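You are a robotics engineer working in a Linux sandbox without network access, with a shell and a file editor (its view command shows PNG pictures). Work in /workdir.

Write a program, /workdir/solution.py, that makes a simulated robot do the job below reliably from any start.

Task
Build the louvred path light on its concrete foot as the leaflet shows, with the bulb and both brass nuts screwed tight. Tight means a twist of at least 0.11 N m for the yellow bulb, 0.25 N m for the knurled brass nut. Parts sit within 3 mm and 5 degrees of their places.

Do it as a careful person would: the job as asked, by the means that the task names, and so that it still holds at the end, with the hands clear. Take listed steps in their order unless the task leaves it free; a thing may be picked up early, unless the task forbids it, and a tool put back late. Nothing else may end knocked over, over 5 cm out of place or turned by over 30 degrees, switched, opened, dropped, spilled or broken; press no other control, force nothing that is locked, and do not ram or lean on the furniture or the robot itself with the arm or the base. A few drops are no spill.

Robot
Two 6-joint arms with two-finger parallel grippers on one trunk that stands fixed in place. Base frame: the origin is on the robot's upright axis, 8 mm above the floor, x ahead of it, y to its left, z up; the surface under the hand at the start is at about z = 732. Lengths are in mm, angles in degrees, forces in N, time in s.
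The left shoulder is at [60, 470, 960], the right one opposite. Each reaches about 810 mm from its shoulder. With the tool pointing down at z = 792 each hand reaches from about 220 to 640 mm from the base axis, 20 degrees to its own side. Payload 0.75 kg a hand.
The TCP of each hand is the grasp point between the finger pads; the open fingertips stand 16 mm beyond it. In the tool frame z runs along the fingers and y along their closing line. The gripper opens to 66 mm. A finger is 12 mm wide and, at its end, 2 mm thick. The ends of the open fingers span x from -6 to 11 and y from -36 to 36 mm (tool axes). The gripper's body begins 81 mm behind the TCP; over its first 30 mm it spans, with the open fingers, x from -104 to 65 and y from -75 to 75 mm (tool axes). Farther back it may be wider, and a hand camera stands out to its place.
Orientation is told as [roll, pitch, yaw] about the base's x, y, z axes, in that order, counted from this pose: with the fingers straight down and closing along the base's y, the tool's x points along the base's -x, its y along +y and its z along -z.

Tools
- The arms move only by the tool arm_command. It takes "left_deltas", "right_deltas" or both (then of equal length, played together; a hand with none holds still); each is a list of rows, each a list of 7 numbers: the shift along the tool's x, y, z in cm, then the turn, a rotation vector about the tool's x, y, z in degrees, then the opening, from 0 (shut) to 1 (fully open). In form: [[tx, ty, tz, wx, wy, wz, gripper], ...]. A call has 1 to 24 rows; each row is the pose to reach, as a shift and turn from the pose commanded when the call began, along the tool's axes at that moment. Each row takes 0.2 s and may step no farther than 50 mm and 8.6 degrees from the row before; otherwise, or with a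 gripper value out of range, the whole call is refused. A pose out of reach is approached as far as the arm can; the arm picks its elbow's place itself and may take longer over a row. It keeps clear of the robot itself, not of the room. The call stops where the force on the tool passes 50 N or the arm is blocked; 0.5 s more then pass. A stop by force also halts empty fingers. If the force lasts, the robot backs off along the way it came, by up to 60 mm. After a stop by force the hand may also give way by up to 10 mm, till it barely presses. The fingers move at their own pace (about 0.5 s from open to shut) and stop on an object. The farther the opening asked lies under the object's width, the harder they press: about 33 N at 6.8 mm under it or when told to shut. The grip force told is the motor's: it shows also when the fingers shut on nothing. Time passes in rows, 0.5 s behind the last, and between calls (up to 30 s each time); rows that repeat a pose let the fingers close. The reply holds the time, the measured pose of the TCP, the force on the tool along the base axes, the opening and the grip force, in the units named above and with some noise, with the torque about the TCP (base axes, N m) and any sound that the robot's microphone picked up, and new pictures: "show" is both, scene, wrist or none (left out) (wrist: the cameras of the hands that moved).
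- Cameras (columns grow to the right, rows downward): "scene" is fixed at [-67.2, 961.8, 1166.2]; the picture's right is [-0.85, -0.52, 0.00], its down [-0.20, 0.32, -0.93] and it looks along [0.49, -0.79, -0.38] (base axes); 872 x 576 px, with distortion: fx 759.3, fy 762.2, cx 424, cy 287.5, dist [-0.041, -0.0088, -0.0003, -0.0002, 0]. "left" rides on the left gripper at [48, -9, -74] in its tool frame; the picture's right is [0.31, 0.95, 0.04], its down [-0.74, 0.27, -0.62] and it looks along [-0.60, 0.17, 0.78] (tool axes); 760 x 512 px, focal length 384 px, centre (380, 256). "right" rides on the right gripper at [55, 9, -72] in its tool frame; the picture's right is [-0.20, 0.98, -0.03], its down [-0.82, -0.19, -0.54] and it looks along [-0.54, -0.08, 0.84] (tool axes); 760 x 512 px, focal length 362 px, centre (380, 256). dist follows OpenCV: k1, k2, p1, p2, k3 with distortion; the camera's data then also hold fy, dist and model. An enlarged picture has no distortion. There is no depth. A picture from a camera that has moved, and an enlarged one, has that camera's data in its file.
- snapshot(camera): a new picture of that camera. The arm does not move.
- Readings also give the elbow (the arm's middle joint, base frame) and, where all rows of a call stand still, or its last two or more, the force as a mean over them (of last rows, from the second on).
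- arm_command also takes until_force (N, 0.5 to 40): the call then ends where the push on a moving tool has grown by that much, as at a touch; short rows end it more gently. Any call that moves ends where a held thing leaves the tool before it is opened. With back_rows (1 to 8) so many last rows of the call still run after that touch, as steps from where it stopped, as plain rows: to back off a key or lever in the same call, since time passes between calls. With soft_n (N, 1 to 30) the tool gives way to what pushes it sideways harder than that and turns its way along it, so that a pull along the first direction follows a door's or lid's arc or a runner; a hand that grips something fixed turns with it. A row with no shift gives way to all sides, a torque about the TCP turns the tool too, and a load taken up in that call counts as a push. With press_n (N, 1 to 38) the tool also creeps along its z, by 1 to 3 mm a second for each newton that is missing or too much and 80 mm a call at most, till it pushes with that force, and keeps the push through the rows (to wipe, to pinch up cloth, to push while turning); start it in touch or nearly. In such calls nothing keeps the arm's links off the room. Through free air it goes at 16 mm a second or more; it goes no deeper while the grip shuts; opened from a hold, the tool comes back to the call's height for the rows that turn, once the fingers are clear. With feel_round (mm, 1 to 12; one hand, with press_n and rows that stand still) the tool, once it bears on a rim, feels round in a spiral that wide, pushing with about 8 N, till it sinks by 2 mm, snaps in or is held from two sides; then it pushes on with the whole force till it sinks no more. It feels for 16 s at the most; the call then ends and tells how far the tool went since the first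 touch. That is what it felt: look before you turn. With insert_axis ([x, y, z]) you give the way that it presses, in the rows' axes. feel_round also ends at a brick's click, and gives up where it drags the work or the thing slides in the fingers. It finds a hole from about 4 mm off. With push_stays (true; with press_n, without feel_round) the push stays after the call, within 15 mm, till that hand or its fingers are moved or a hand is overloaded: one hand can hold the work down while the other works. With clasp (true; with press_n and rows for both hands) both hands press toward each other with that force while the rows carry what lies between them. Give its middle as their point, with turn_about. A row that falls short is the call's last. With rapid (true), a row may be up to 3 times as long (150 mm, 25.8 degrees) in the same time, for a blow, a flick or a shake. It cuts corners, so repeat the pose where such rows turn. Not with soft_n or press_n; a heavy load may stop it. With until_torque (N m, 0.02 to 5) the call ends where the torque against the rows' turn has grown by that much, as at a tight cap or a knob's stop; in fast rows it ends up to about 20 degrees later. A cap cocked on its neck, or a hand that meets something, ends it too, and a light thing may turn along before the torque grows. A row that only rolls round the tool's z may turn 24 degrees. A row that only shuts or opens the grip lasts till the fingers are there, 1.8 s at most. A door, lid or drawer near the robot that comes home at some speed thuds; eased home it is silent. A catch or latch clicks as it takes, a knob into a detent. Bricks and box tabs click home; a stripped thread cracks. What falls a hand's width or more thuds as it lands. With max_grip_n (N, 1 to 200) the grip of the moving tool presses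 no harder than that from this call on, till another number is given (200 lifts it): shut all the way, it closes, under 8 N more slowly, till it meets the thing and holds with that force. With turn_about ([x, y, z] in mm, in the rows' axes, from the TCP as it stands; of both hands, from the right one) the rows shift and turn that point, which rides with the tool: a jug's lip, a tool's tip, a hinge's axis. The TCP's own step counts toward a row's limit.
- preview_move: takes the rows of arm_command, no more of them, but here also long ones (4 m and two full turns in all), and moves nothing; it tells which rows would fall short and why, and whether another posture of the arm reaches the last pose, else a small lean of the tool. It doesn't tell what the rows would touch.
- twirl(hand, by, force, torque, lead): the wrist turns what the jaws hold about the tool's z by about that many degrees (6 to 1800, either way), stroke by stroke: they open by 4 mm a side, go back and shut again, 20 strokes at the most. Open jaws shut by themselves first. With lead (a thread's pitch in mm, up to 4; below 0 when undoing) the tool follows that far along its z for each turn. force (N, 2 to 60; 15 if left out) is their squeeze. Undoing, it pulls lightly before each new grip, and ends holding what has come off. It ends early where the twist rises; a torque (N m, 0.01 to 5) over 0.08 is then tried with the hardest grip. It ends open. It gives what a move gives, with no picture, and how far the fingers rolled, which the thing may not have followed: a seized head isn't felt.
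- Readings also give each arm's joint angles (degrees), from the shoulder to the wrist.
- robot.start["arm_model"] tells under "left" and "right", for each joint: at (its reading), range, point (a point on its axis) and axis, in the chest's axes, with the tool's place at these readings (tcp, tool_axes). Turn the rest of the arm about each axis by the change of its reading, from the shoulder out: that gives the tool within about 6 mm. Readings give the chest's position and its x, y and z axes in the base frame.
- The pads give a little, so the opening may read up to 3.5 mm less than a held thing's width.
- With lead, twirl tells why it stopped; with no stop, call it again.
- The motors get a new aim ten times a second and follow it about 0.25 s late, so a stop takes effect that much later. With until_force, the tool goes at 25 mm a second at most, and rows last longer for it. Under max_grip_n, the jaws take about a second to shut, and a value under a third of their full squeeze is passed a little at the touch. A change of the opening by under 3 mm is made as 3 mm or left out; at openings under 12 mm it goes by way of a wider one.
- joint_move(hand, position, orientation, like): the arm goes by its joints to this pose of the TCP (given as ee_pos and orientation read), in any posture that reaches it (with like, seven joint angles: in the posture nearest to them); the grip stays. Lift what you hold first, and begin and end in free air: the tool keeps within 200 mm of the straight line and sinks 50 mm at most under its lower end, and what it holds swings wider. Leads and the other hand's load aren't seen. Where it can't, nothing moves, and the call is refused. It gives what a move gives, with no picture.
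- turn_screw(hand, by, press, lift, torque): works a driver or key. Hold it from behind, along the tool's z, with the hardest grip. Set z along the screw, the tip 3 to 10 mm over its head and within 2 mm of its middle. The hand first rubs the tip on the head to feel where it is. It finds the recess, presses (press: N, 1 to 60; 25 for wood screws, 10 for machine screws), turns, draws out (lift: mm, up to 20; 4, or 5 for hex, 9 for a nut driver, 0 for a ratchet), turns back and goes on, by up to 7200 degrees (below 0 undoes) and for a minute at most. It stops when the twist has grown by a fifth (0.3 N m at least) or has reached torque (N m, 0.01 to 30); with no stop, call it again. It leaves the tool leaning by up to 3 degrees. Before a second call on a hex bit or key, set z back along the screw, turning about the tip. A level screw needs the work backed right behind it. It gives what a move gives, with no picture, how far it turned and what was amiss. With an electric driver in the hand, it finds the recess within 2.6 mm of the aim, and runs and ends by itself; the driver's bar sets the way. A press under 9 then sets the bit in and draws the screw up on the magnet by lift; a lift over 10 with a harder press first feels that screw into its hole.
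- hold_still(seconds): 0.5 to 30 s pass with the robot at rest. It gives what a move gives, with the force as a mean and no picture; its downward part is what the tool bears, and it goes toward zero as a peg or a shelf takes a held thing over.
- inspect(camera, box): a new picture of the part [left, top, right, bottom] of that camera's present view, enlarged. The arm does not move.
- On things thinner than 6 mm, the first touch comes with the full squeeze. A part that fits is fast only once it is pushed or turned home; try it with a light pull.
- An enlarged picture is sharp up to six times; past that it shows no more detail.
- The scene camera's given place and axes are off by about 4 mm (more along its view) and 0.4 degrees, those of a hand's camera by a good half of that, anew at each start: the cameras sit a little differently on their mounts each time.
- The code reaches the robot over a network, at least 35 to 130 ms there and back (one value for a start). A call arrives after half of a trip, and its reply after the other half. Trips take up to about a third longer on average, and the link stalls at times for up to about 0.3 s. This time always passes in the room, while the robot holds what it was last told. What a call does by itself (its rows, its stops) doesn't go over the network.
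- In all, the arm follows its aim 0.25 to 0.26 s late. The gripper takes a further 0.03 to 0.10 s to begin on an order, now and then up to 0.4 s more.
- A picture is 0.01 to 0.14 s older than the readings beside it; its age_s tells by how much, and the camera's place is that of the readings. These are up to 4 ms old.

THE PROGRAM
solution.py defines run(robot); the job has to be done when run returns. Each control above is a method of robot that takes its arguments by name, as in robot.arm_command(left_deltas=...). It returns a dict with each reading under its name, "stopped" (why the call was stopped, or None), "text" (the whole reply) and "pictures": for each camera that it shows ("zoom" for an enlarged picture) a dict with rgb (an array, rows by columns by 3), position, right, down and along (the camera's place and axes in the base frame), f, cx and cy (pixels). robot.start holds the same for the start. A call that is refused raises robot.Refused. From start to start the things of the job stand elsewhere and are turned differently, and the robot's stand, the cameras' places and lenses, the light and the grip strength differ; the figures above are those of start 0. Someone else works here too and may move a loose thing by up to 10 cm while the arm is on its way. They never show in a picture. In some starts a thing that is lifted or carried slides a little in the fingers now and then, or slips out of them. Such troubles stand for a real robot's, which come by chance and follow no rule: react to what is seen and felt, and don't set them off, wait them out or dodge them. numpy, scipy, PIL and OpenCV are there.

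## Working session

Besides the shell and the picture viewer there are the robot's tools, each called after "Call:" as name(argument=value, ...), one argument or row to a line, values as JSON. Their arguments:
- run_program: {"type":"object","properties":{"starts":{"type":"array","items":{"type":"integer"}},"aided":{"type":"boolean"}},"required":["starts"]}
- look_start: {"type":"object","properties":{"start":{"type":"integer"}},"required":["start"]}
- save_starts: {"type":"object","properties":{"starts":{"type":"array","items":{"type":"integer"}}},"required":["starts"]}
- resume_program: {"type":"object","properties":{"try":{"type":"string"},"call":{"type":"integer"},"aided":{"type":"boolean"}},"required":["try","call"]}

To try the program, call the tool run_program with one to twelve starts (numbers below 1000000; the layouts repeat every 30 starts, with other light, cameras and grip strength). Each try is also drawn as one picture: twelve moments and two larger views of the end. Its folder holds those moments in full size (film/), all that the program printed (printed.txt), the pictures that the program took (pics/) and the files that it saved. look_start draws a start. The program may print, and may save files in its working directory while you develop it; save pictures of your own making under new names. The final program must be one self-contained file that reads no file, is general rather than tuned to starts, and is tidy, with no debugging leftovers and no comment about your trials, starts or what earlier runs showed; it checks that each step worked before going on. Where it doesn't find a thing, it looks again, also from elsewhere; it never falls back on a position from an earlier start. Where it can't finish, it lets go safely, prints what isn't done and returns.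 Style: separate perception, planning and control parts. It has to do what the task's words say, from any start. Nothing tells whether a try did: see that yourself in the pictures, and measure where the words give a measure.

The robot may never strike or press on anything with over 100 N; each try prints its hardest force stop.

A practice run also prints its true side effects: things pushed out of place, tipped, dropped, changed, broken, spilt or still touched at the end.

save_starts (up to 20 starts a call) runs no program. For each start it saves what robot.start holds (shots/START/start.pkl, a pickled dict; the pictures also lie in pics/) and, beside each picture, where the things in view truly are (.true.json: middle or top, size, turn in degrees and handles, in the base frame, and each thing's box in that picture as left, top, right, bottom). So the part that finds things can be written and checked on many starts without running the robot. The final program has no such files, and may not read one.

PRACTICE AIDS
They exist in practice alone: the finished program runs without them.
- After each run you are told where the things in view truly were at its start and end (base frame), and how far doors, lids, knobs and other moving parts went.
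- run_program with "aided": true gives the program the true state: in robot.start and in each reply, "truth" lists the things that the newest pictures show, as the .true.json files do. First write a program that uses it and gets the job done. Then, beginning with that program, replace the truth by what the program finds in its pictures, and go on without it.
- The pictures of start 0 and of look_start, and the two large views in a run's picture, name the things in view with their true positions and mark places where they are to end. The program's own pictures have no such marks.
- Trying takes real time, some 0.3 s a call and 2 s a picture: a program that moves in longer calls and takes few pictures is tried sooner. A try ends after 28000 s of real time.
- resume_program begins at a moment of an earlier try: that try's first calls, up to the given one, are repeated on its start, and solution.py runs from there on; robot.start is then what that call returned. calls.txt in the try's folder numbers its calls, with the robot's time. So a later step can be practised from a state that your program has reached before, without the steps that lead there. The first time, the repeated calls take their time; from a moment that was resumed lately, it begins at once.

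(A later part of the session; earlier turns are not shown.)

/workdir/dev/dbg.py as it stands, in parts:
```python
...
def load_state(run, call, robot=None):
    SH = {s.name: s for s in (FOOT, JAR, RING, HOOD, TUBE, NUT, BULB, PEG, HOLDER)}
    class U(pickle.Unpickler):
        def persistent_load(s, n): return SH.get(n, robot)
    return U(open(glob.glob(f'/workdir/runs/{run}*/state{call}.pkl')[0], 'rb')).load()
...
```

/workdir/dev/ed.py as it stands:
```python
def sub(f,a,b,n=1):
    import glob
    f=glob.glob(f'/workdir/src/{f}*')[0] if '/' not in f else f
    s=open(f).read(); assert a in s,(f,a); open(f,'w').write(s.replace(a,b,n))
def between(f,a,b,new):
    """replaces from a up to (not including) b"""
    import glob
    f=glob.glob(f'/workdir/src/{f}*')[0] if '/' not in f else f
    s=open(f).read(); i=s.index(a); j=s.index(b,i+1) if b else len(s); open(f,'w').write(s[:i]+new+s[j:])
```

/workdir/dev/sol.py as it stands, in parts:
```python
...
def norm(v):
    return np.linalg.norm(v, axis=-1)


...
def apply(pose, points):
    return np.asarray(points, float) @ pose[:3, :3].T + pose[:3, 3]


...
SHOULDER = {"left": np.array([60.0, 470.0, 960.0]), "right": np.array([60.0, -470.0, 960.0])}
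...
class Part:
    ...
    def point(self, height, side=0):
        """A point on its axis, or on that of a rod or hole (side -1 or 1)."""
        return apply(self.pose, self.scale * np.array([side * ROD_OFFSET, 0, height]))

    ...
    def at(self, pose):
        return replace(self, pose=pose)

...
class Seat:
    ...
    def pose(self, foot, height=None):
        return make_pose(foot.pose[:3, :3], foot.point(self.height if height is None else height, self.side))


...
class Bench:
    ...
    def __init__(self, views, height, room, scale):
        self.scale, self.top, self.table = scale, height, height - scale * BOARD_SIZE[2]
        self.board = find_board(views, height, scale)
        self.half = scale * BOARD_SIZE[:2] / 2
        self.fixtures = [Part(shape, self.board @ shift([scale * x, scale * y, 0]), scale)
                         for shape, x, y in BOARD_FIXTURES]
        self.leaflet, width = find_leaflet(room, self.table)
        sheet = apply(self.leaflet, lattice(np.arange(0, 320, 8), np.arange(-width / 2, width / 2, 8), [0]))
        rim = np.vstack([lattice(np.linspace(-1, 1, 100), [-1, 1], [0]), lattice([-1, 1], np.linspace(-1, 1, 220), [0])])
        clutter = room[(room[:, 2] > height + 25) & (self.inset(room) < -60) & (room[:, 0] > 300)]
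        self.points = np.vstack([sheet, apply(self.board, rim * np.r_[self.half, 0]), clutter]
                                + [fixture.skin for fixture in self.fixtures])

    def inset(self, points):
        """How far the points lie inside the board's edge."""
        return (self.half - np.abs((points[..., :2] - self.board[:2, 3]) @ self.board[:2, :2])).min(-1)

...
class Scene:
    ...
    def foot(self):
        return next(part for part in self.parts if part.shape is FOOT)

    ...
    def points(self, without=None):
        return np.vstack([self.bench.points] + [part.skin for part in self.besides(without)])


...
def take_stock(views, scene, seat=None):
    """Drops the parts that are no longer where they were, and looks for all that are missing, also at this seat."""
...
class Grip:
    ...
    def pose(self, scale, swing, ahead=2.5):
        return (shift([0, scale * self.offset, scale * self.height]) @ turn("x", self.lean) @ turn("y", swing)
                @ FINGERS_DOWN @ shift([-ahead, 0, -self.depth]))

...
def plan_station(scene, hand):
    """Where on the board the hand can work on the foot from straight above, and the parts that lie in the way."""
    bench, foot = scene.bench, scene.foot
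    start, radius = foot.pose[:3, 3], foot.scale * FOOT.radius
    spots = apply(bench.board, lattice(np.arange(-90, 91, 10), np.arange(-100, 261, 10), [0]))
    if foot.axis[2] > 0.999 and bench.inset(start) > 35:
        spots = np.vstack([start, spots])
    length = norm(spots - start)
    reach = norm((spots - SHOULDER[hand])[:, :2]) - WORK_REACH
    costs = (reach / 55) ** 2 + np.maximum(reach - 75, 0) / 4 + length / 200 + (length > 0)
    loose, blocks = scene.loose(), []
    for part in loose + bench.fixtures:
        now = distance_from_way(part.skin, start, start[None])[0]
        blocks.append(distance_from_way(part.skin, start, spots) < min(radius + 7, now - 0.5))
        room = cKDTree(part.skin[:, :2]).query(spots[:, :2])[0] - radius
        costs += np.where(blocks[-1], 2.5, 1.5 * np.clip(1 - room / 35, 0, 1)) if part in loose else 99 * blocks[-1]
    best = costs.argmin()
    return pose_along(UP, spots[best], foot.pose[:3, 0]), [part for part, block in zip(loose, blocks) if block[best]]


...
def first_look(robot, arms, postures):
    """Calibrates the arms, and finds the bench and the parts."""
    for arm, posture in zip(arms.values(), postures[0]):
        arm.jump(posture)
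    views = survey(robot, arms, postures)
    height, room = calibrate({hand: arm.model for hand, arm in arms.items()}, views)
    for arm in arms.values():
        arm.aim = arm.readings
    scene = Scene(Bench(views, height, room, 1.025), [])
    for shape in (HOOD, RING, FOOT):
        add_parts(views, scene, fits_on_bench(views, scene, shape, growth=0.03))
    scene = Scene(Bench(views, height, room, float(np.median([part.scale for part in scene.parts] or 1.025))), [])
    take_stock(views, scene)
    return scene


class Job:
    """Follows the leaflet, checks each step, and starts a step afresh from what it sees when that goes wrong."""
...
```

```bash
cd /workdir/dev && cat > e1.py <<'E'
from ed import *
sub('f','''        costs += np.where(blocks[-1], 2.5, 1.5 * np.clip(1 - room / 35, 0, 1)) if part in loose else 99 * blocks[-1]
''','''        clearing = 14 if part.shape.has_twins else 2.5  # there is seldom a free patch for a louvre or the hood
        costs += np.where(blocks[-1], clearing, np.clip(1.5 - room / 23, 0, 1.5)) if part in loose else 99 * blocks[-1]
''')
sub('d','''        clutter = room[(room[:, 2] > height + 25) & (self.inset(room) < -60) & (room[:, 0] > 300)]
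        self.points = np.vstack([sheet, apply(self.board, rim * np.r_[self.half, 0]), clutter]
                                + [fixture.skin for fixture in self.fixtures])
''','''        self.clutter = room[(room[:, 2] > height + 25) & (self.inset(room) < -60) & (room[:, 0] > 300)]
        self.points = np.vstack([sheet, apply(self.board, rim * np.r_[self.half, 0])]
                                + [fixture.skin for fixture in self.fixtures])
''')
sub('d','''        return np.vstack([self.bench.points] + [part.skin''','''        return np.vstack([self.bench.points, self.bench.clutter] + [part.skin''')
sub('i','''    take_stock(views, scene)
    return scene
''','''    take_stock(views, scene)
    for part in scene.parts:
        scene.bench.clutter = scene.bench.clutter[norm(scene.bench.clutter - part.centre) > part.size + 15]
    return scene
''')
E
python3 e1.py; echo "Bench.clutter = np.zeros((0, 3))" >> dbg.py; cd ..; dev/use; cd dev; cat > t1.py <<'E'
from data import *
for run in ['051_start15','051_start2','042_start3','039_start7']:
    job=load_state(run,18); sc=job.scene; b=sc.bench
    for i in range(3):
        st,blk=plan_station(sc,'left')
        print(run, norm((sc.foot.pose[:3,3]-SHOULDER['left'])[:2]), norm((st[:3,3]-SHOULDER['left'])[:2]), norm((st-sc.foot.pose)[:3,3]), [p.shape.name for p in blk], [norm((sc.foot.at(st).point(0,s)-SHOULDER['left'])[:2]) for s in (-1,1)])
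        sc.foot.pose=st
        for p in blk: sc.parts.remove(p)
E
python3 t1.py; cd ..; dev/lr 051_14 1300 1400 | cut -c1-200
```

```text
051_start15 646.732236240367 518.9288647139063 184.79581206859268 ['bulb'] [np.float64(550.9180607211762), np.float64(488.6311599005415)]
051_start15 518.9288647139063 515.1818899429552 14.142135623730912 [] [np.float64(547.9004402575541), np.float64(484.0729839641659)]
051_start15 515.1818899429552 515.1818899429552 0.0 [] [np.float64(547.9004402575541), np.float64(484.0729839641659)]
051_start2 599.1658106407266 501.92616735953925 162.2742194808667 ['bulb'] [np.float64(516.3233919964847), np.float64(490.97934719190016)]
051_start2 501.92616735953925 501.92616735953925 0.0 [] [np.float64(516.3233919964847), np.float64(490.97934719190016)]
051_start2 501.92616735953925 501.92616735953925 0.0 [] [np.float64(516.3233919964847), np.float64(490.97934719190016)]
042_start3 594.8799566918838 492.4971523962837 194.34308090547728 [] [np.float64(500.9427357906942), np.float64(487.64013560319285)]
042_start3 492.4971523962837 492.4971523962837 0.0 [] [np.float64(500.9427357906942), np.float64(487.64013560319285)]
042_start3 492.4971523962837 492.4971523962837 0.0 [] [np.float64(500.9427357906942), np.float64(487.64013560319285)]
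039_start7 585.2986632889174 468.7901057760855 158.75082527767037 [] [np.float64(490.2063774901491), np.float64(450.86820243618473)]
039_start7 468.7901057760855 468.7901057760855 0.0 [] [np.float64(490.2063774901491), np.float64(450.86820243618473)]
039_start7 468.7901057760855 468.7901057760855 0.0 [] [np.float64(490.2063774901491), np.float64(450.86820243618473)]
1306 stroke 0.00 0.02 (0.6 0.3 0.7) 20.10 [4.1, -3.8, 8.8] 
1311 see (-0.0 -0.1 -1.0) 0.77 131.47
1314 grip 1 (-0.4 0.7 1.9) (-0.5 0.1 15.6) 19.80 
1329 snug 0.20 (1.2 1.5 0.6) 
1356 tight? 30 0.25 29 0.13 0.21 0.19 0.26 0.24 0.25 0.22 0.20 0.29 0.25 (0.6 -1.2 -0.4) 
1361 see (-6.0 -1.3 0.2) 0.40 131.64 #101 #102
1366 TROUBLE the nut is not between the fingers
1366 station (0.0 0.0 0.0) []
1372 foot (8.0 7.0 -1.1) (0.1 0.1 0.8) 0.22 0.13 0.43 #103 #104
1372 TROUBLE the foot is not where it was
1391 foot (-16.9 -62.1 -0.1) (-0.2 0.3 -57.2) 0.48 0.56 0.44 #105 #106
1391 station (0.0 0.0 0.0) []
1396 foot (0.1 0.2 0.2) (0.3 -0.1 0.5) 0.49 0.43 0.37 #107 #108
1396 MARK screw
1397 seat nut (-2.1 1.6 -0.8) 1.13 0.70 #109
```

```bash
cd /workdir && dev/sn 051_14 101-106; grep -n -E "moved|not where" runs/0[345]*/log.txt | cut -c1-120 | head -40; sed -n 1354,1368p runs/051_start14/calls.txt
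```

```text
runs/039_start3/log.txt:19:63 TROUBLE the bulb has moved
runs/039_start3/log.txt:257:482 TROUBLE the ring is not where it was
runs/039_start5/log.txt:409:796 TROUBLE the foot is not where it was
runs/039_start9/log.txt:189:352 TROUBLE the tube is not where it was
runs/039_start9/log.txt:280:444 TROUBLE the foot is not where it was
runs/039_start9/log.txt:304:468 TROUBLE the foot is not where it was
runs/039_start9/log.txt:328:492 TROUBLE the foot is not where it was
runs/042_start10/log.txt:408:916 TROUBLE the foot is not where it was
runs/042_start11/log.txt:139:310 TROUBLE the tube is not where it was
runs/042_start2/log.txt:38:110 TROUBLE the bulb has moved
runs/042_start2/log.txt:396:897 TROUBLE the nut is not where it was
runs/042_start3/log.txt:22:63 TROUBLE the bulb has moved
runs/042_start3/log.txt:431:988 TROUBLE the foot is not where it was
runs/042_start4/log.txt:343:684 TROUBLE the foot is not where it was
runs/051_start12/log.txt:41:108 TROUBLE the bulb has moved
runs/051_start13/log.txt:22:50 TROUBLE the bulb is not where it was
runs/051_start14/log.txt:21:49 TROUBLE the bulb has moved
runs/051_start14/log.txt:433:1372 TROUBLE the foot is not where it was
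runs/051_start17/log.txt:361:714 TROUBLE the nut is not where it was
runs/051_start19/log.txt:22:64 TROUBLE the bulb is not where it was
runs/051_start2/log.txt:31:83 TROUBLE the bulb has moved
1354 1502.7 s arm_command
1355 1503.5 s arm_command
1356 1504.4 s arm_command
1357 1505.2 s arm_command
1358 1506.2 s arm_command
1359 1506.4 s inspect
1360 1509.6 s arm_command
1361 1509.8 s inspect
1362 1510.9 s arm_command
1363 1511.8 s arm_command
1364 1512.6 s arm_command
1365 1513.6 s arm_command
1366 1514.8 s arm_command
1367 1515.7 s joint_move
1368 1516.6 s joint_move
```

View /workdir/dev/m.png

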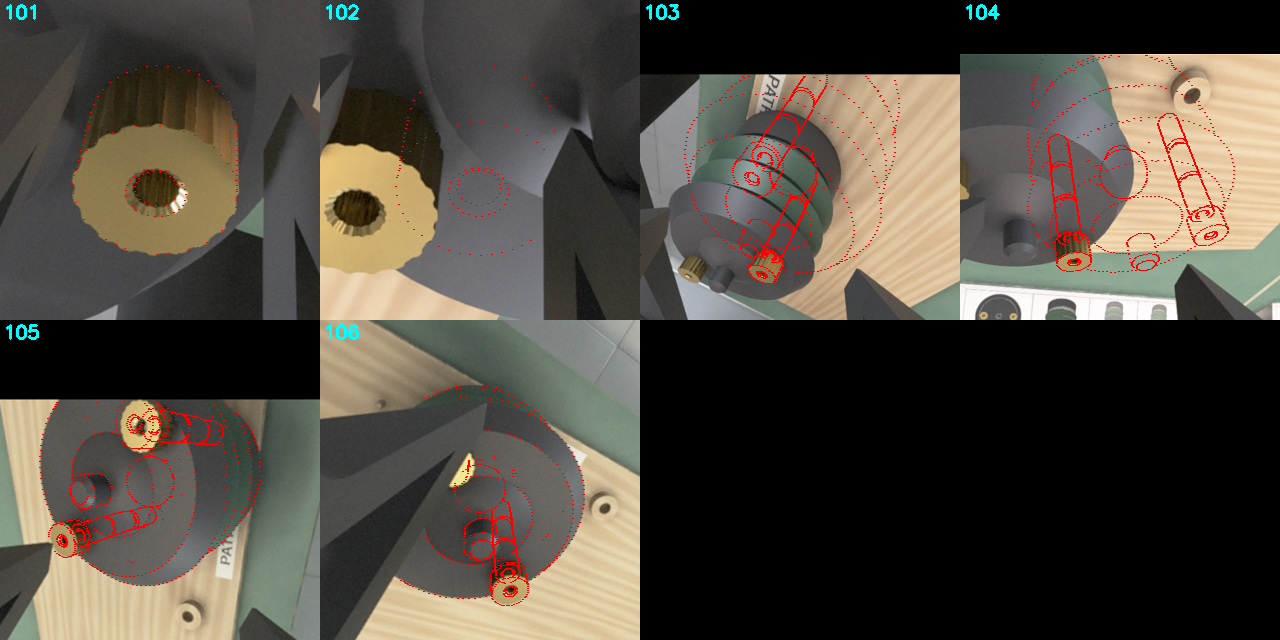

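```bash
cd /workdir && for s in 12 13 14 17 19 2; do echo s$s; grep -E "tight|TROUBLE|MARK (screw|jar|nut)| foot " runs/051_start$s/log.txt | cut -c1-170 | sed 's/#[0-9]*//g' | head -34; done
```

```text
s12
70   look foot (-0.1 0.2 0.6) 0.07 0.77 
102   look foot (-0.6 -0.1 -0.1) 0.11 0.82 
106   foot (0.6 -0.1 -0.1) (-0.1 -0.1 -0.1) 0.77 0.80 0.74  
108 TROUBLE the bulb has moved
136 MARK screw
327   tight 30 0.00 0.00 0.29 0.34 (-0.9 0.4 -1.4) 
338   foot (-2.1 0.7 -0.1) (-0.1 0.2 -5.6) 0.69 0.72 0.70  
339 MARK jar t 375.00
480 TROUBLE the ring is not on its seat
499   foot (2.7 -5.0 -0.4) (0.3 -0.1 -0.3) 0.42 0.37 0.51  
504   foot (0.3 0.0 -0.1) (-0.1 -0.1 -0.1) 0.53 0.43 0.54  
703 MARK nut t 802.90
732 MARK screw
905   tight? 30 0.04 28 -0.05 -0.00 0.01 0.05 0.02 0.03 0.03 -0.01 0.04 0.03 (-0.4 0.2 -0.6) 
993   tight 30 0.23 0.26 0.31 0.33 0.31 0.33 0.30 0.29 0.34 0.40 0.36 0.38 (0.1 2.3 -0.4) 
1004   foot (4.0 -1.7 0.2) (0.1 0.0 -9.0) 0.55 0.48 0.49  
1006 MARK nut t 1099.60
1035 MARK screw
1289   tight? 30 0.32 33 0.28 0.33 0.31 0.33 0.32 0.32 0.27 0.23 0.23 0.18 (-2.5 -0.5 -2.8) 
1318   tight 45 0.15 0.21 0.15 0.16 0.07 0.10 0.26 0.29 0.32 0.40 0.35 0.44 (-1.7 -0.8 -3.0) 
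1329   foot (-6.4 0.3 -0.1) (-0.4 -0.0 -7.4) 0.58 0.49 0.64  
s13
21   look foot (0.1 -0.1 0.1) 0.07 0.85 
42   look foot (-1.0 -0.5 0.1) 0.03 0.86 
46   foot (0.4 -0.0 0.3) (-0.0 -0.0 -0.1) 0.83 0.81 0.81  
50 TROUBLE the bulb is not where it was
69    still foot (-0.1 -0.1 -0.2) 0.83
74   foot (-0.3 0.0 -0.2) (-0.0 0.0 0.0) 0.83 0.81 0.80  
99 MARK screw
127   tight? 30 0.02 12 0.00 0.00 0.08 -0.01 -0.02 -0.02 -0.03 -0.03 -0.07 -0.02 (0.4 -1.0 -1.4) 
292   tight 30 0.00 0.00 0.07 0.07 0.04 0.09 0.13 0.41 (-0.3 0.2 -0.7) 
303   foot (-0.9 1.0 0.1) (-0.0 0.0 -2.3) 0.80 0.77 0.83  
304 MARK jar t 393.90
315 TROUBLE there is no free way
315 TROUBLE there is no free way
315 TROUBLE there is no free way
315 TROUBLE there is no free way
315 TROUBLE there is no free way
315 TROUBLE there is no free way
315 TROUBLE there is no free way
315 TROUBLE there is no free way
315 TROUBLE there is no free way
315 TROUBLE there is no free way
s14
21   look foot (-0.1 0.2 -0.2) 0.26 0.81 
43   look foot (-7.2 1.6 0.0) 0.17 0.65 
47   foot (0.7 -0.5 -0.0) (-0.1 -0.1 7.2) 0.76 0.80 0.75  
49 TROUBLE the bulb has moved
100 MARK screw
286   tight 30 0.00 0.00 0.23 0.46 (-0.1 1.7 0.0) 
297   foot (-0.1 1.3 0.2) (0.0 -0.0 -2.8) 0.72 0.72 0.73  
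298 MARK jar t 359.00
661 MARK nut t 800.30
693 MARK screw
966   tight? 30 0.31 32 0.28 0.30 0.25 0.33 0.32 0.28 0.30 0.29 0.23 (0.6 0.5 -1.8) 
994   tight? 45 0.28 23 0.09 0.21 0.13 0.28 0.27 0.27 0.25 0.24 0.21 0.28 (-1.9 -2.4 -1.9) 
1020   tight? 20 0.27 21 0.20 0.22 0.26 0.26 0.27 0.28 0.25 0.17 0.09 0.09 (-2.0 -2.7 -1.6) 
1048   tight? 35 0.28 23 0.20 0.29 0.24 0.28 0.30 0.25 0.27 0.23 0.23 0.22 (-1.9 -2.4 -2.4) 
1059   foot (-2.7 -1.2 -0.2) (-0.1 0.0 -2.2) 0.53 0.46 0.55  
1060 MARK nut t 1199.00
1090 MARK screw
1356   tight? 30 0.25 29 0.13 0.21 0.19 0.26 0.24 0.25 0.22 0.20 0.29 0.25 (0.6 -1.2 -0.4) 
1366 TROUBLE the nut is not between the fingers
1372   foot (8.0 7.0 -1.1) (0.1 0.1 0.8) 0.22 0.13 0.43  
1372 TROUBLE the foot is not where it was
1391   foot (-16.9 -62.1 -0.1) (-0.2 0.3 -57.2) 0.48 0.56 0.44  
1396   foot (0.1 0.2 0.2) (0.3 -0.1 0.5) 0.49 0.43 0.37  
1396 MARK screw
1424   tight? 30 0.31 12 0.00 0.00 0.28 0.30 0.33 0.29 0.29 0.21 0.23 0.24 (-3.0 -1.2 -2.4) 
1459   tight? 45 0.35 30 0.25 0.29 0.29 0.36 0.34 0.34 0.32 0.29 0.32 0.25 (-3.3 -0.5 -1.7) 
1470   foot (0.5 0.9 -0.0) (0.0 -0.0 -0.8) 0.59 0.52 0.62  
s17
21   look foot (0.3 0.1 0.1) 0.02 0.83 
42   look foot (-0.4 1.0 0.3) 0.05 0.84 
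46   foot (-0.1 0.1 0.0) (0.1 -0.0 -0.0) 0.79 0.77 0.78  
70 MARK screw
75 TROUBLE the bulb is not on its seat
94    still foot (0.1 0.1 -0.0) 0.64
99   foot (-0.0 -0.1 0.0) (-0.1 0.1 0.1) 0.82 0.78 0.81  
125 MARK screw
154   tight? 30 0.04 13 0.01 0.02 0.01 0.06 0.03 0.03 -0.02 0.03 0.02 -0.01 (0.2 0.4 -1.8) 
354   tight 30 0.00 0.00 0.19 0.10 0.18 0.18 0.32 (0.4 0.5 0.0) 
365   foot (-0.7 0.2 0.2) (0.1 -0.0 -1.8) 0.79 0.75 0.79  
366 MARK jar t 471.60
490 TROUBLE the ring slid in the fingers
710 MARK nut t 871.00
714 TROUBLE the nut is not where it was
733   foot (0.1 -0.1 0.0) (-0.1 0.0 -0.2) 0.66 0.65 0.63  
738   foot (-0.2 -0.1 0.0) (0.1 0.0 0.1) 0.68 0.60 0.69  
767 MARK screw
981   tight? 30 0.04 35 -0.00 -0.01 0.02 0.03 0.06 0.03 -0.07 0.02 0.01 -0.01 (0.4 -0.2 -0.4) 
1093   tight 30 0.22 0.27 0.28 0.29 0.30 0.29 0.29 0.35 0.35 0.37 0.39 0.40 (-0.3 0.7 -0.4) 
1104   foot (-0.0 -2.5 -0.3) (0.1 -0.1 -3.8) 0.54 0.41 0.60  
1105 MARK nut t 1318.40
1135 MARK screw
1414   tight 30 0.20 0.19 0.20 0.21 0.27 0.28 0.32 0.33 0.32 0.35 0.40 0.38 (-0.6 -0.3 -0.7) 
1425   foot (-2.8 -0.3 -0.2) (0.0 0.1 -1.1) 0.60 0.47 0.71  
s19
21   look foot (-0.1 0.3 0.6) 0.16 0.80 
56   look foot (-0.2 0.2 -0.6) 0.09 0.81 
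60   foot (0.8 -0.6 0.2) (0.0 -0.2 -0.1) 0.79 0.76 0.76  
64 TROUBLE the bulb is not where it was
83    still foot (-0.1 -0.0 0.2) 0.80
88   foot (-0.3 -0.1 -0.1) (-0.0 0.1 0.0) 0.78 0.78 0.76  
140 MARK screw
227 TROUBLE the bulb is not between the fingers
233   foot (-5.9 -4.5 0.0) (0.1 0.0 -3.3) 0.74 0.71 0.76  
233 MARK screw
287 TROUBLE the bulb is not between the fingers
293   foot (-5.7 0.5 0.0) (-0.0 0.0 3.3) 0.72 0.68 0.75  
293 MARK screw
377   tight? 30 0.06 20 0.02 0.07 -0.06 0.06 0.02 0.10 0.04 -0.04 (0.2 -4.4 -2.0) 
388 TROUBLE the bulb is not between the fingers
394   foot (-4.4 -3.0 -0.1) (-0.0 0.0 -2.2) 0.73 0.71 0.75  
394 MARK screw
430   tight 30 0.00 0.00 0.36 0.53 (0.0 0.4 -1.1) 
441   foot (-0.5 -0.7 -0.1) (-0.0 -0.0 -1.1) 0.76 0.74 0.76  
442 MARK jar t 545.40
777 MARK nut t 909.80
806 MARK screw
852   tight? 30 0.05 24 0.00 0.00 0.07 0.03 0.05 0.03 0.03 0.04 0.01 0.02 (0.0 0.8 -1.1) 
865   tight? 30 0.03 9 0.00 0.00 0.07 -0.01 0.03 -0.00 0.00 0.01 0.04 (0.6 0.1 -1.5) 
1100   tight 30 0.23 0.26 0.24 0.29 0.24 0.24 0.31 0.29 0.34 0.33 0.40 0.41 (-0.0 0.5 -0.6) 
1111   foot (0.1 -2.1 -0.6) (0.3 0.1 -2.9) 0.49 0.40 0.70  
1112 MARK nut t 1247.30
1168 MARK screw
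1449   tight 30 0.10 0.14 0.17 0.24 0.23 0.27 0.28 0.36 0.35 0.38 0.36 0.39 (-1.1 1.7 -0.5) 
1460   foot (-0.7 -1.3 -0.1) (-0.1 0.0 0.2) 0.54 0.47 0.75  
s2
47   look foot (0.3 0.2 0.7) 0.16 0.83 
77   look foot (-1.0 0.2 0.9) 0.07 0.83 
81   foot (-0.2 0.3 -0.6) (0.1 -0.0 0.1) 0.80 0.78 0.79  
83 TROUBLE the bulb has moved
109 MARK screw
337   tight 30 0.00 0.00 0.38 0.63 (-0.5 0.8 -0.7) 
348   foot (-1.1 0.5 0.4) (-0.0 -0.0 -2.3) 0.78 0.75 0.78  
349 MARK jar t 371.70
576 TROUBLE stopped in row 1 (left hand): the held thing left the tool; the commanded pose is now the measured one
576 TROUBLE the ring slipped out
597   foot (-0.2 -0.8 -0.6) (-0.1 0.2 0.3) 0.58 0.50 0.62  
602   foot (0.4 -0.3 -0.2) (-0.2 -0.3 -0.3) 0.61 0.46 0.65  
602 TROUBLE no ring is to be seen
621   foot (-0.1 0.4 0.0) (0.2 0.2 0.2) 0.58 0.51 0.62  
626   foot (0.2 -0.1 0.1) (-0.1 -0.2 -0.6) 0.59 0.45 0.62  
626 TROUBLE no ring is to be seen
645   foot (-0.1 0.3 -0.3) (0.1 0.2 0.5) 0.58 0.54 0.61  
650   foot (-0.1 -0.4 0.3) (-0.2 -0.2 -0.1) 0.60 0.43 0.64  
650 TROUBLE no ring is to be seen
669   foot (-0.3 0.1 0.1) (0.1 0.3 0.3) 0.57 0.49 0.63  
674   foot (0.5 -0.1 -0.0) (-0.1 -0.3 -0.3) 0.60 0.45 0.63  
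674 TROUBLE no ring is to be seen
693   foot (-0.3 0.1 -0.1) (0.2 0.2 0.3) 0.58 0.52 0.61  
698   foot (0.3 -0.0 0.1) (-0.2 -0.1 -0.3) 0.61 0.41 0.65  
698 TROUBLE no ring is to be seen
717   foot (-0.3 0.2 -0.2) (0.2 0.2 0.2) 0.58 0.52 0.61  
722   foot (-0.0 -0.5 0.6) (-0.4 -0.2 -0.2) 0.61 0.44 0.64  
722 TROUBLE no ring is to be seen
741   foot (-0.3 0.4 -0.5) (0.3 0.1 0.2) 0.57 0.51 0.62  
746   foot (0.4 0.0 -0.1) (-0.1 -0.2 -0.2) 0.60 0.44 0.64  
746 TROUBLE no ring is to be seen
765   foot (-0.3 0.0 0.3) (0.2 0.2 0.2) 0.59 0.52 0.61  
770   foot (0.4 -0.1 0.1) (-0.2 -0.2 -0.3) 0.59 0.41 0.63  
770 TROUBLE no ring is to be seen
```

```bash
cd /workdir && dev/lr 051_19 140 300 | cut -c1-150; dev/lr 051_17 47 76 | cut -c1-150;  dev/lr 051_12 455 481 | cut -c1-150
```

```text
140 MARK screw
141 seat bulb (-0.0 -0.1 0.4) 0.52 0.75 #17
147 closed in (-0.1 -0.0 -0.1)
151 see (-0.2 0.8 -0.5) 0.82 51.48
157 grip 4 (-0.9 1.5 3.1) (-0.6 0.8 22.9) 33.30 
163 stroke 0.00 0.07 (-0.2 -0.0 2.6) 33.30 [1.6, -1.3, 11.2] 
168 see (0.7 -0.6 -0.4) 0.87 51.10
170 grip 0 (-0.2 0.7 1.6) (0.1 0.1 20.8) 33.70 
176 stroke 0.00 -0.02 (0.3 0.1 0.6) 33.30 [4.5, -3.6, 10.3] 
181 see (0.2 -0.2 -0.7) 0.83 50.43
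183 grip 0 (0.2 -0.6 -0.6) (-0.0 -1.8 19.2) 33.30 
189 stroke 0.00 -0.00 (-1.5 1.3 -1.0) 33.30 [2.8, -1.2, 6.7] 
194 see (-1.1 1.0 -0.7) 0.82 49.79
196 grip 0 (-0.3 -0.0 0.6) (-0.4 -0.3 20.7) 33.70 
202 stroke 0.00 0.11 (-0.4 0.2 1.0) 33.50 [-1.5, 2.4, 8.1] 
207 see (10.3 0.8 8.3) 0.65 80.62
211 grip 2 (-0.3 -0.6 -1.3) (0.6 -0.2 18.1) 33.30 
217 stroke 0.00 0.06 (-0.9 -5.1 -1.6) 33.30 [-1.4, -3.2, 1.3] 
222 see (-15.8 -14.5 5.9) 0.36 79.90 #18 #19
227 TROUBLE the bulb is not between the fingers
227 station (0.0 0.0 0.0) []
233 foot (-5.9 -4.5 0.0) (0.1 0.0 -3.3) 0.74 0.71 0.76 #20 #21
233 MARK screw
234 seat bulb (-0.4 -0.5 -8.2) 2.27 0.74 #22
236 seat bulb (-0.1 1.3 -8.2) 0.53 0.75 #23
238 seat bulb (-0.2 0.5 -9.2) 0.93 0.70 #24
244 closed in (-0.4 -0.6 0.2)
248 see (-0.4 0.1 -0.1) 0.82 48.85
254 grip 4 (0.4 0.5 0.8) (0.5 0.1 20.4) 33.30 
260 stroke 0.00 0.06 (0.5 -0.0 0.5) 33.30 [5.6, -5.2, 9.0] 
265 see (10.4 0.5 8.2) 0.67 79.50
271 grip 4 (0.1 0.4 -2.5) (0.1 -0.3 18.0) 33.30 
277 stroke 0.00 0.01 (1.7 -2.5 -2.1) 33.30 [-0.5, -0.2, 0.0] 
282 see (-16.3 -10.0 6.2) 0.35 80.65 #25 #26
287 TROUBLE the bulb is not between the fingers
287 station (0.0 0.0 0.0) []
293 foot (-5.7 0.5 0.0) (-0.0 0.0 3.3) 0.72 0.68 0.75 #27 #28
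293 MARK screw
294 seat bulb (-0.5 -0.4 -7.9) 0.79 0.72 #29
296 seat bulb (0.1 1.2 -7.7) 0.44 0.73 #30
298 seat bulb (0.1 0.4 -8.7) 1.33 0.68 #31
48 look bulb (0.1 -0.4 0.3) 0.49 0.60 #5
53 closed in (0.8 0.1 0.2)
54 grasped w 33.1 32.7
56 lifted (0.6 1.4 2.0)
57 load bulb (0.4 0.1 0.1) (0.1 -1.5 -0.2) 0.50 #6
59 load bulb (0.5 0.0 -0.2) (-0.1 1.5 0.2) 0.55 #7
59 lamp (0.0 0.0 0.0) 0.70 448
60 at 71.00 (0.7 -0.4 0.6) 3.90
61 at 66.00 (-0.1 0.2 0.7) 3.30
62 load bulb (-0.7 0.0 0.4) (0.1 -3.2 -0.1) 0.55 #8
63 at 62.00 (-0.2 -0.8 0.1) 0.40
64 at 59.00 (-1.0 -0.6 -0.6) 2.30
65 at 56.00 (-0.4 0.4 -0.5) 5.90
66 at 51.00 (-2.2 1.3 -4.2) 6.70
66 reached 55.19 52.00
70 MARK screw
71 seat bulb (-0.2 0.1 -6.1) 0.61 0.19 #9
73 seat bulb (0.1 0.0 -0.4) 0.20 0.13 #10
75 seat bulb (0.0 0.0 -0.1) 0.13 0.15 #11
75 TROUBLE the bulb is not on its seat
457 closed in (-0.9 -0.6 -0.4)
458 grasped w 38.4 32.9
460 lifted (-1.1 0.6 -2.5)
461 load ring (-0.6 0.3 -0.6) (0.1 0.2 0.1) 0.70 #42
463 load ring (0.2 -0.0 -0.0) (0.1 0.1 0.2) 0.72 #43
464 at 136.00 (0.9 -0.1 1.7) 4.00
465 at 131.00 (0.1 -0.0 0.5) 3.80
466 load ring (0.1 -0.0 -0.0) (-0.0 0.1 0.0) 0.72 #44
467 at 127.00 (0.2 -0.1 1.4) 2.70
468 at 124.00 (0.3 -0.1 0.1) 3.50
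469 at 121.00 (-0.7 0.2 0.2) 3.60
470 at 118.00 (-0.3 -0.2 0.5) 3.10
471 at 115.50 (0.3 -0.3 0.3) 2.90
471 reached 115.22 116.50
476 seat ring (-0.3 -0.9 5.2) 2.16 0.22 #45
478 seat ring (1.2 -0.5 2.8) 4.88 0.34 #46
480 seat ring (1.8 -5.4 -0.2) 0.40 0.59 #47
480 TROUBLE the ring is not on its seat
```

```bash
cd /workdir && dev/sn 051_17 5-11; cp dev/m.png dev/m1.png; dev/sn 051_12 44-47; cp dev/m.png dev/m2.png; ls runs/051_start19/pics | sed -n 1,400p | grep zoom.png | tr '\n' ' ' | cut -c1-900
```

```text
028_zoom.png 070_zoom.png 072_zoom.png 075_zoom.png 077_zoom.png 080_zoom.png 1002_zoom.png 1004_zoom.png 1031_zoom.png 1033_zoom.png 1059_zoom.png 1061_zoom.png 1086_zoom.png 1088_zoom.png 108_zoom.png 110_zoom.png 1112_zoom.png 1114_zoom.png 112_zoom.png 1166_zoom.png 1168_zoom.png 1169_zoom.png 1172_zoom.png 1181_zoom.png 1183_zoom.png 1197_zoom.png 1200_zoom.png 1209_zoom.png 1211_zoom.png 1213_zoom.png 1215_zoom.png 1219_zoom.png 1227_zoom.png 122_zoom.png 1235_zoom.png 1237_zoom.png 1266_zoom.png 1268_zoom.png 126_zoom.png 1292_zoom.png 1294_zoom.png 1318_zoom.png 1320_zoom.png 1348_zoom.png 1350_zoom.png 1378_zoom.png 1380_zoom.png 139_zoom.png 1406_zoom.png 1408_zoom.png 141_zoom.png 1433_zoom.png 1435_zoom.png 1460_zoom.png 1462_zoom.png 151_zoom.png 1520_zoom.png 1522_zoom.png 1523_zoom.png 154_zoom.png 157_zoom.png 168_zoom.png 177_zoom.png 179_zoom.png 195_zoom.png 197_zoom.p
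```

```bash
cd /workdir && python3 - <<'E'
import cv2,numpy as np,glob,re
fs=sorted(glob.glob('runs/051_start19/pics/*zoom.png'),key=lambda f:int(re.findall(r'(\d+)_zoom',f)[0]))
calls=[int(l.split()[0]) for l in open('runs/051_start19/calls.txt') if 'inspect' in l]
print(len(fs),len(calls))
d=dict(zip(calls,fs))
ims=[cv2.resize(cv2.imread(d[c]),(320,216)) for c in (205,207,263,265)]
print([d[c] for c in (205,207,263,265)])
a=cv2.imread('dev/m1.png'); b=cv2.imread('dev/m2.png')
cv2.imwrite('dev/m.png',np.vstack([a,b,np.hstack(ims)]))
E
```

```text
189 189
['runs/051_start19/pics/236_zoom.png', 'runs/051_start19/pics/238_zoom.png', 'runs/051_start19/pics/297_zoom.png', 'runs/051_start19/pics/299_zoom.png']
```

View /workdir/dev/m.png

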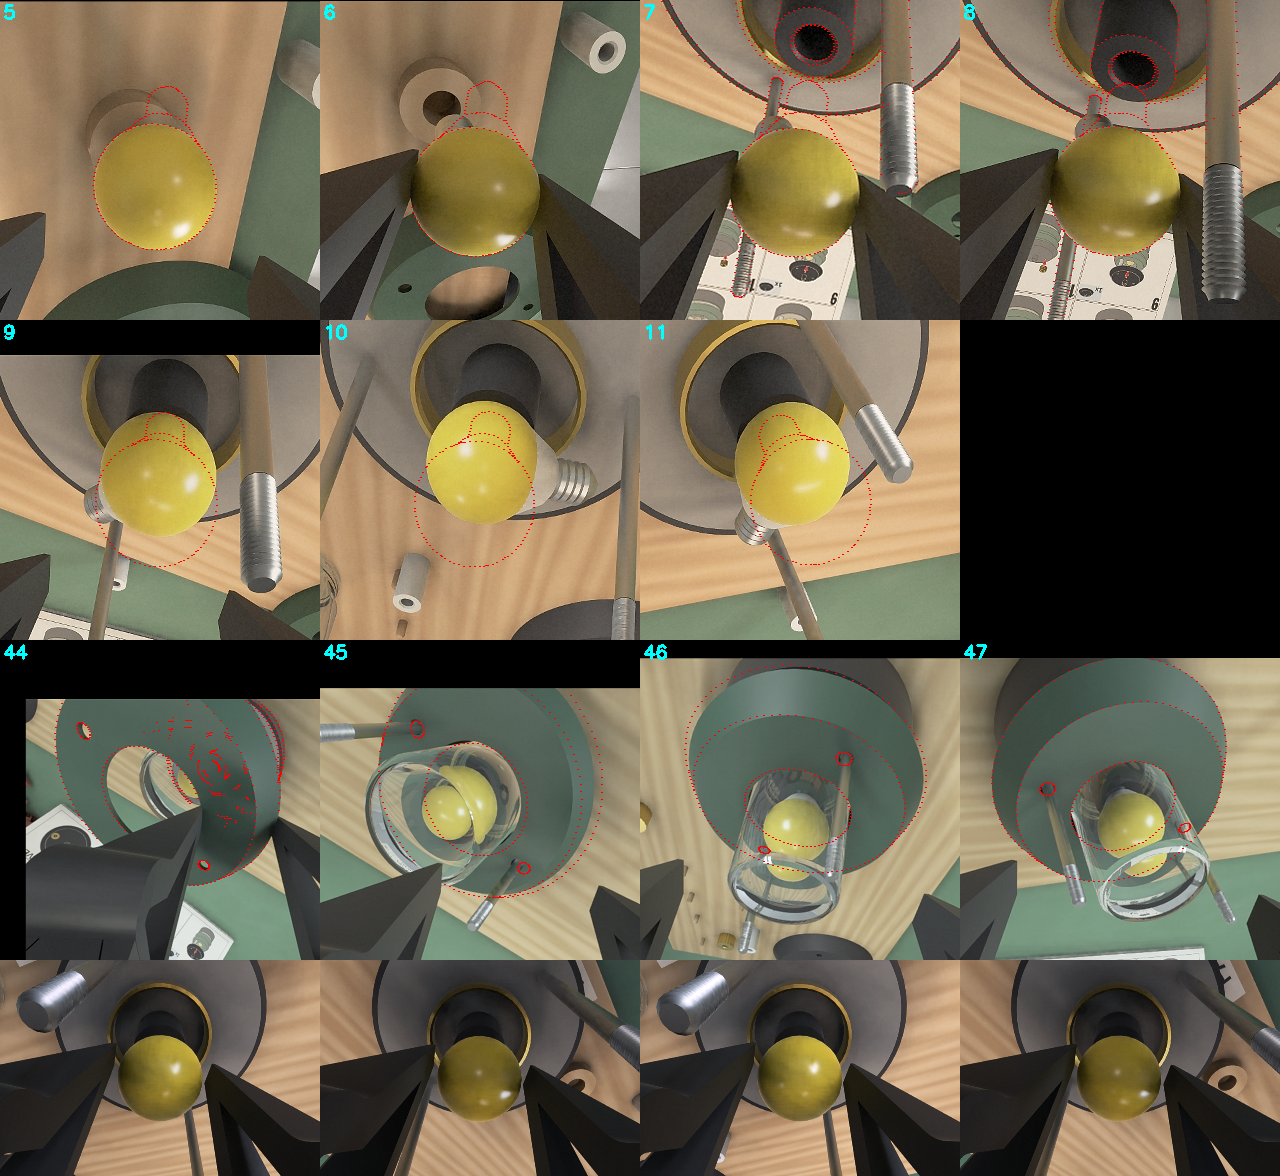

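```bash
cd /workdir && sed -n '/^class View/,/^class Chart/p' src/b_calibration.py; cat runs/051_start17/pics/$(ls runs/051_start17/pics | grep zoom.json | head -1); ls runs/051_start17/*.pkl; grep -h -E "(look|load) bulb" runs/04[0-2]*/log.txt runs/051*/log.txt | cut -c1-90 | wc -l
```

```text
class View:
    """One picture of a hand's camera, with the arm's readings at that moment."""

    def __init__(self, picture, model, opening):
        self.rgb = np.ascontiguousarray(picture["rgb"], np.uint8)
        self.levels = [cv2.GaussianBlur(self.rgb, (0, 0), 0.5)]
        for _ in range(3):
            self.levels.append(cv2.pyrDown(self.levels[-1]))
        self.edge_fields = {}
        self.told_focal = float(picture["f"])
        self.centre = np.array([picture["cx"], picture["cy"]], float) - 0.5
        self.model, self.opening = model, opening
        self.readings = solve_joints(model.hand, told_camera(picture) @ inverse(model.bracket))
        self.refresh()
        self.mask_fingers()

    def refresh(self):
        self.pose = self.model.camera(self.readings)
        self.tool = self.pose @ inverse(self.model.mount())
        self.eye = self.pose[:3, 3]
        self.focal = self.told_focal * (1 + self.model.errors[-1])

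    def project(self, points):
        local = (points - self.eye) @ self.pose[:3, :3]
        return self.centre + self.focal * local[..., :2] / np.maximum(local[..., 2:], 1e-3)

    def slope(self, points):
        """How the points' pixels move, per mm along the base's axes."""
        return np.stack([self.project(points + 0.01 * d) - self.project(points) for d in np.eye(3)], -1) / 0.01

    def rays(self, pixels):
        flat = (pixels - self.centre) / self.focal
        return unit(flat @ self.pose[:3, :2].T + self.pose[:3, 2])

    def shows(self, pixels):
        """Which pixels lie in the picture and not on the fingers."""
        rows, cols = self.clear.shape
        u, v = np.moveaxis(np.rint(np.clip(pixels, -9, 9999)).astype(int), -1, 0)
        inside = (u >= 2) & (u < cols - 2) & (v >= 2) & (v < rows - 2)
        return inside & self.clear[np.clip(v, 0, rows - 1), np.clip(u, 0, cols - 1)]

    def colours(self, pixels, level=0):
        flat = (pixels / 2 ** level).astype(np.float32).reshape(len(pixels), -1, 2)
        values = cv2.remap(self.levels[level], flat, None, cv2.INTER_LINEAR, borderMode=cv2.BORDER_REPLICATE)
        return values.reshape(pixels.shape[:-1] + (3,)).astype(np.float32)

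    def edge_field(self, level):
        """The edges as complex numbers: the size tells how clear one is, the angle is twice its direction."""
        if level not in self.edge_fields:
            image = np.sqrt(self.levels[level].astype(np.float32) + 5)
            slopes = cv2.Sobel(image, -1, 1, 0) + 1j * cv2.Sobel(image, -1, 0, 1)
            edges = (slopes ** 2).sum(2) / ((np.abs(slopes) ** 2).sum(2) + 2.5 ** 2)
            self.edge_fields[level] = (edges * self.clear[::2 ** level, ::2 ** level]).astype(np.complex64)
        return self.edge_fields[level]

    def mask_fingers(self):
        self.clear = np.ones(self.rgb.shape[:2], bool)
        self.leave_out(*(apply(self.tool, (piece + [0, self.opening / 2, 0]) * [1, side, 1])
                         for side, piece in itertools.product((-1, 1), FINGER_PIECES)))

    def leave_out(self, *bodies):
        """Disregards what some convex bodies cover; each is given by points."""
        mask = np.ones(self.rgb.shape[:2], np.uint8)
        for points in bodies:
            cv2.fillConvexPoly(mask, cv2.convexHull(np.clip(self.project(points), -3e4, 3e4).astype(np.int32)), 0)
        self.clear &= cv2.erode(mask, None, iterations=int(self.focal / 130)) > 0


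def find_features(view):
    sift = cv2.SIFT_create(2500, contrastThreshold=0.012, edgeThreshold=10, enable_precise_upscale=True)
    mask = cv2.erode(view.clear.astype(np.uint8), np.ones((25, 25), np.uint8))
    points, marks = sift.detectAndCompute(cv2.cvtColor(view.rgb, cv2.COLOR_RGB2GRAY), mask)
    if marks is None or len(marks) < 2:
        return np.zeros((2, 2)), np.zeros((2, 128), np.float32)
    return np.array([p.pt for p in points]), np.sqrt(marks / np.maximum(marks.sum(1, keepdims=True), 1))


def match_features(view_a, features_a, view_b, features_b, slack):
    """Pairs of like features whose rays meet within the slack (radians)."""
    base = view_b.eye - view_a.eye
    planes = unit(np.cross(view_a.rays(features_a[0]), base)).astype(np.float32)
    likeness = features_a[1] @ features_b[1].T
    likeness[np.abs(planes @ view_b.rays(features_b[0]).T.astype(np.float32)) > slack] = 0
    index = np.arange(len(likeness))
    best, back = likeness.argmax(1), likeness.argmax(0)
    first = likeness[index, best]
    likeness[index, best] = 0
    good = (back[best] == index) & (first > 0.9) & (1 - first < 0.6 * (1 - likeness.max(1)))
    return np.column_stack([index, best])[good]


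def link_tracks(views, features, slack):
    """Rows of (view, point, u, v) for features that several views share."""
    groups = {}
    for i, j in itertools.combinations(range(len(views)), 2):
        for a, b in match_features(views[i], features[i], views[j], features[j], slack):
            keys = [(i, *np.round(features[i][0][a], 2)), (j, *np.round(features[j][0][b], 2))]
            one, other = (groups.setdefault(key, {key[0]: key}) for key in keys)
            if one is not other and not one.keys() & other.keys():
                one.update(other)
                groups.update((key, one) for key in other.values())
    tracks = {id(group): group for group in groups.values() if len(group) >= 2}
    return np.array([(key[0], n, key[1], key[2]) for n, track in enumerate(tracks.values())
                     for key in track.values()])


def triangulate(views, tracks, slack):
    """Keeps the tracks whose rays meet well; returns them with their points."""
    cam, point = tracks[:, 0].astype(int), tracks[:, 1].astype(int)
    eyes = np.array([view.eye for view in views])[cam]
    rays = np.zeros_like(eyes)
    for i, view in enumerate(views):
        rays[cam == i] = view.rays(tracks[cam == i, 2:])
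    across = np.eye(3) - rays[:, :, None] * rays[:, None]
    count = np.bincount(point)
    lhs, rhs = np.tile(1e-9 * np.eye(3), (len(count), 1, 1)), np.zeros((len(count), 3, 1))
    np.add.at(lhs, point, across)
    np.add.at(rhs, point, across @ eyes[:, :, None])
    points = np.linalg.solve(lhs, rhs)[..., 0]
    astray = np.bincount(point, np.radians(angle_between(points[point] - eyes, rays)) > slack)
    keep = (astray == 0) & (np.linalg.eigvalsh(lhs)[:, 0] > 0.012)
    keep &= (points[:, 2] > -100) & (points[:, 2] < 1030)
    tracks = tracks[keep[point]]
    tracks[:, 1] = (np.cumsum(keep) - 1)[tracks[:, 1].astype(int)]
    return tracks, points[keep]


@dataclass
class Bundle:
    """Sightings of points: rows of (view, point, u, v), each with a 2 x 2 weight."""
    tracks: np.ndarray
    weights: np.ndarray
    points: np.ndarray
    level: bool = False  # the points share one height


def normal_equations(views, bundle, scale):
    """Least-squares system for the arms' errors and a common height, with the points eliminated."""
    size = len(ArmModel.SPREAD)
    cam, point = bundle.tracks[:, 0].astype(int), bundle.tracks[:, 1].astype(int)
    by_error, by_point = np.zeros((len(cam), 2, 2 * size + 2)), np.zeros((len(cam), 2, 3))
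    for i, view in enumerate(views):
        rows, model = cam == i, view.model
        seen = bundle.points[point[rows]]
        pixels, slope = view.project(seen), view.slope(seen)
        moves = [apply(view.pose @ inverse(model.camera(view.readings, model.errors + 1e-3 * d)), seen) - seen
                 for d in np.eye(size)]
        block = slope @ np.stack(moves, -1) / 1e-3
        block[..., -1] = pixels - view.centre
        first = size * HANDS.index(model.hand)
        by_point[rows], by_error[rows, :, first:first + size] = slope, block
        by_error[rows, :, -1] = pixels - bundle.tracks[rows, 2:]
    if bundle.level:
        by_error[..., -2], by_point[..., 2] = by_point[..., 2], 0
    a, b = bundle.weights @ by_error, bundle.weights @ by_point
    miss = norm(a[..., -1])
    trust = (1 / (1 + (miss / scale) ** 2))[:, None, None]
    a, b = a * trust, b * trust
    own = np.tile(1e-5 * np.eye(3), (len(bundle.points), 1, 1))
    mixed = np.zeros((len(bundle.points), 3, a.shape[-1]))
    np.add.at(own, point, b.transpose(0, 2, 1) @ b)
    np.add.at(mixed, point, b.transpose(0, 2, 1) @ a)
    follow = np.linalg.solve(own, mixed)
    return np.tensordot(a, a, ((0, 1), (0, 1))) - np.tensordot(mixed, follow, ((0, 1), (0, 1))), follow, miss


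def adjust_bundles(models, views, bundles, scale):
    """One step of fitting the arms' errors and the points; returns the first bundle's misses."""
    systems = [normal_equations(views, bundle, scale) for bundle in bundles]
    total = sum(system[0] for system in systems)
    prior = np.r_[np.tile(ArmModel.SPREAD, 2), 50] ** -2.0
    surprise = np.concatenate([models[hand].errors - models[hand].expected for hand in HANDS] + [[0]])
    step = -np.linalg.solve(total[:-1, :-1] + np.diag(prior), total[:-1, -1] + prior * surprise)
    for bundle, (_, follow, _) in zip(bundles, systems):
        bundle.points += UP * step[-1] * bundle.level - np.clip(follow @ np.r_[step, 1], -100, 100)
    for hand, change in zip(HANDS, np.split(step[:-1], 2)):
        models[hand].errors += change
    for view in views:
        view.refresh()
    return systems[0][2]


class Chart:
{"position": [517.1, 257.7, 931.8], "right": [-0.9186, -0.3419, 0.198], "down": [-0.3256, 0.939, 0.1107], "along": [-0.2238, 0.0372, -0.9739], "f": 353.9, "cx": 380.0, "cy": 256.0, "age_s": 0.047}runs/051_start17/log.pkl
runs/051_start17/log733.pkl
runs/051_start17/log94.pkl
runs/051_start17/state1105.pkl
runs/051_start17/state1135.pkl
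runs/051_start17/state125.pkl
runs/051_start17/state18.pkl
runs/051_start17/state366.pkl
runs/051_start17/state398.pkl
runs/051_start17/state438.pkl
runs/051_start17/state476.pkl
runs/051_start17/state505.pkl
runs/051_start17/state541.pkl
runs/051_start17/state579.pkl
runs/051_start17/state608.pkl
runs/051_start17/state646.pkl
runs/051_start17/state682.pkl
runs/051_start17/state70.pkl
runs/051_start17/state710.pkl
runs/051_start17/state767.pkl
94
```

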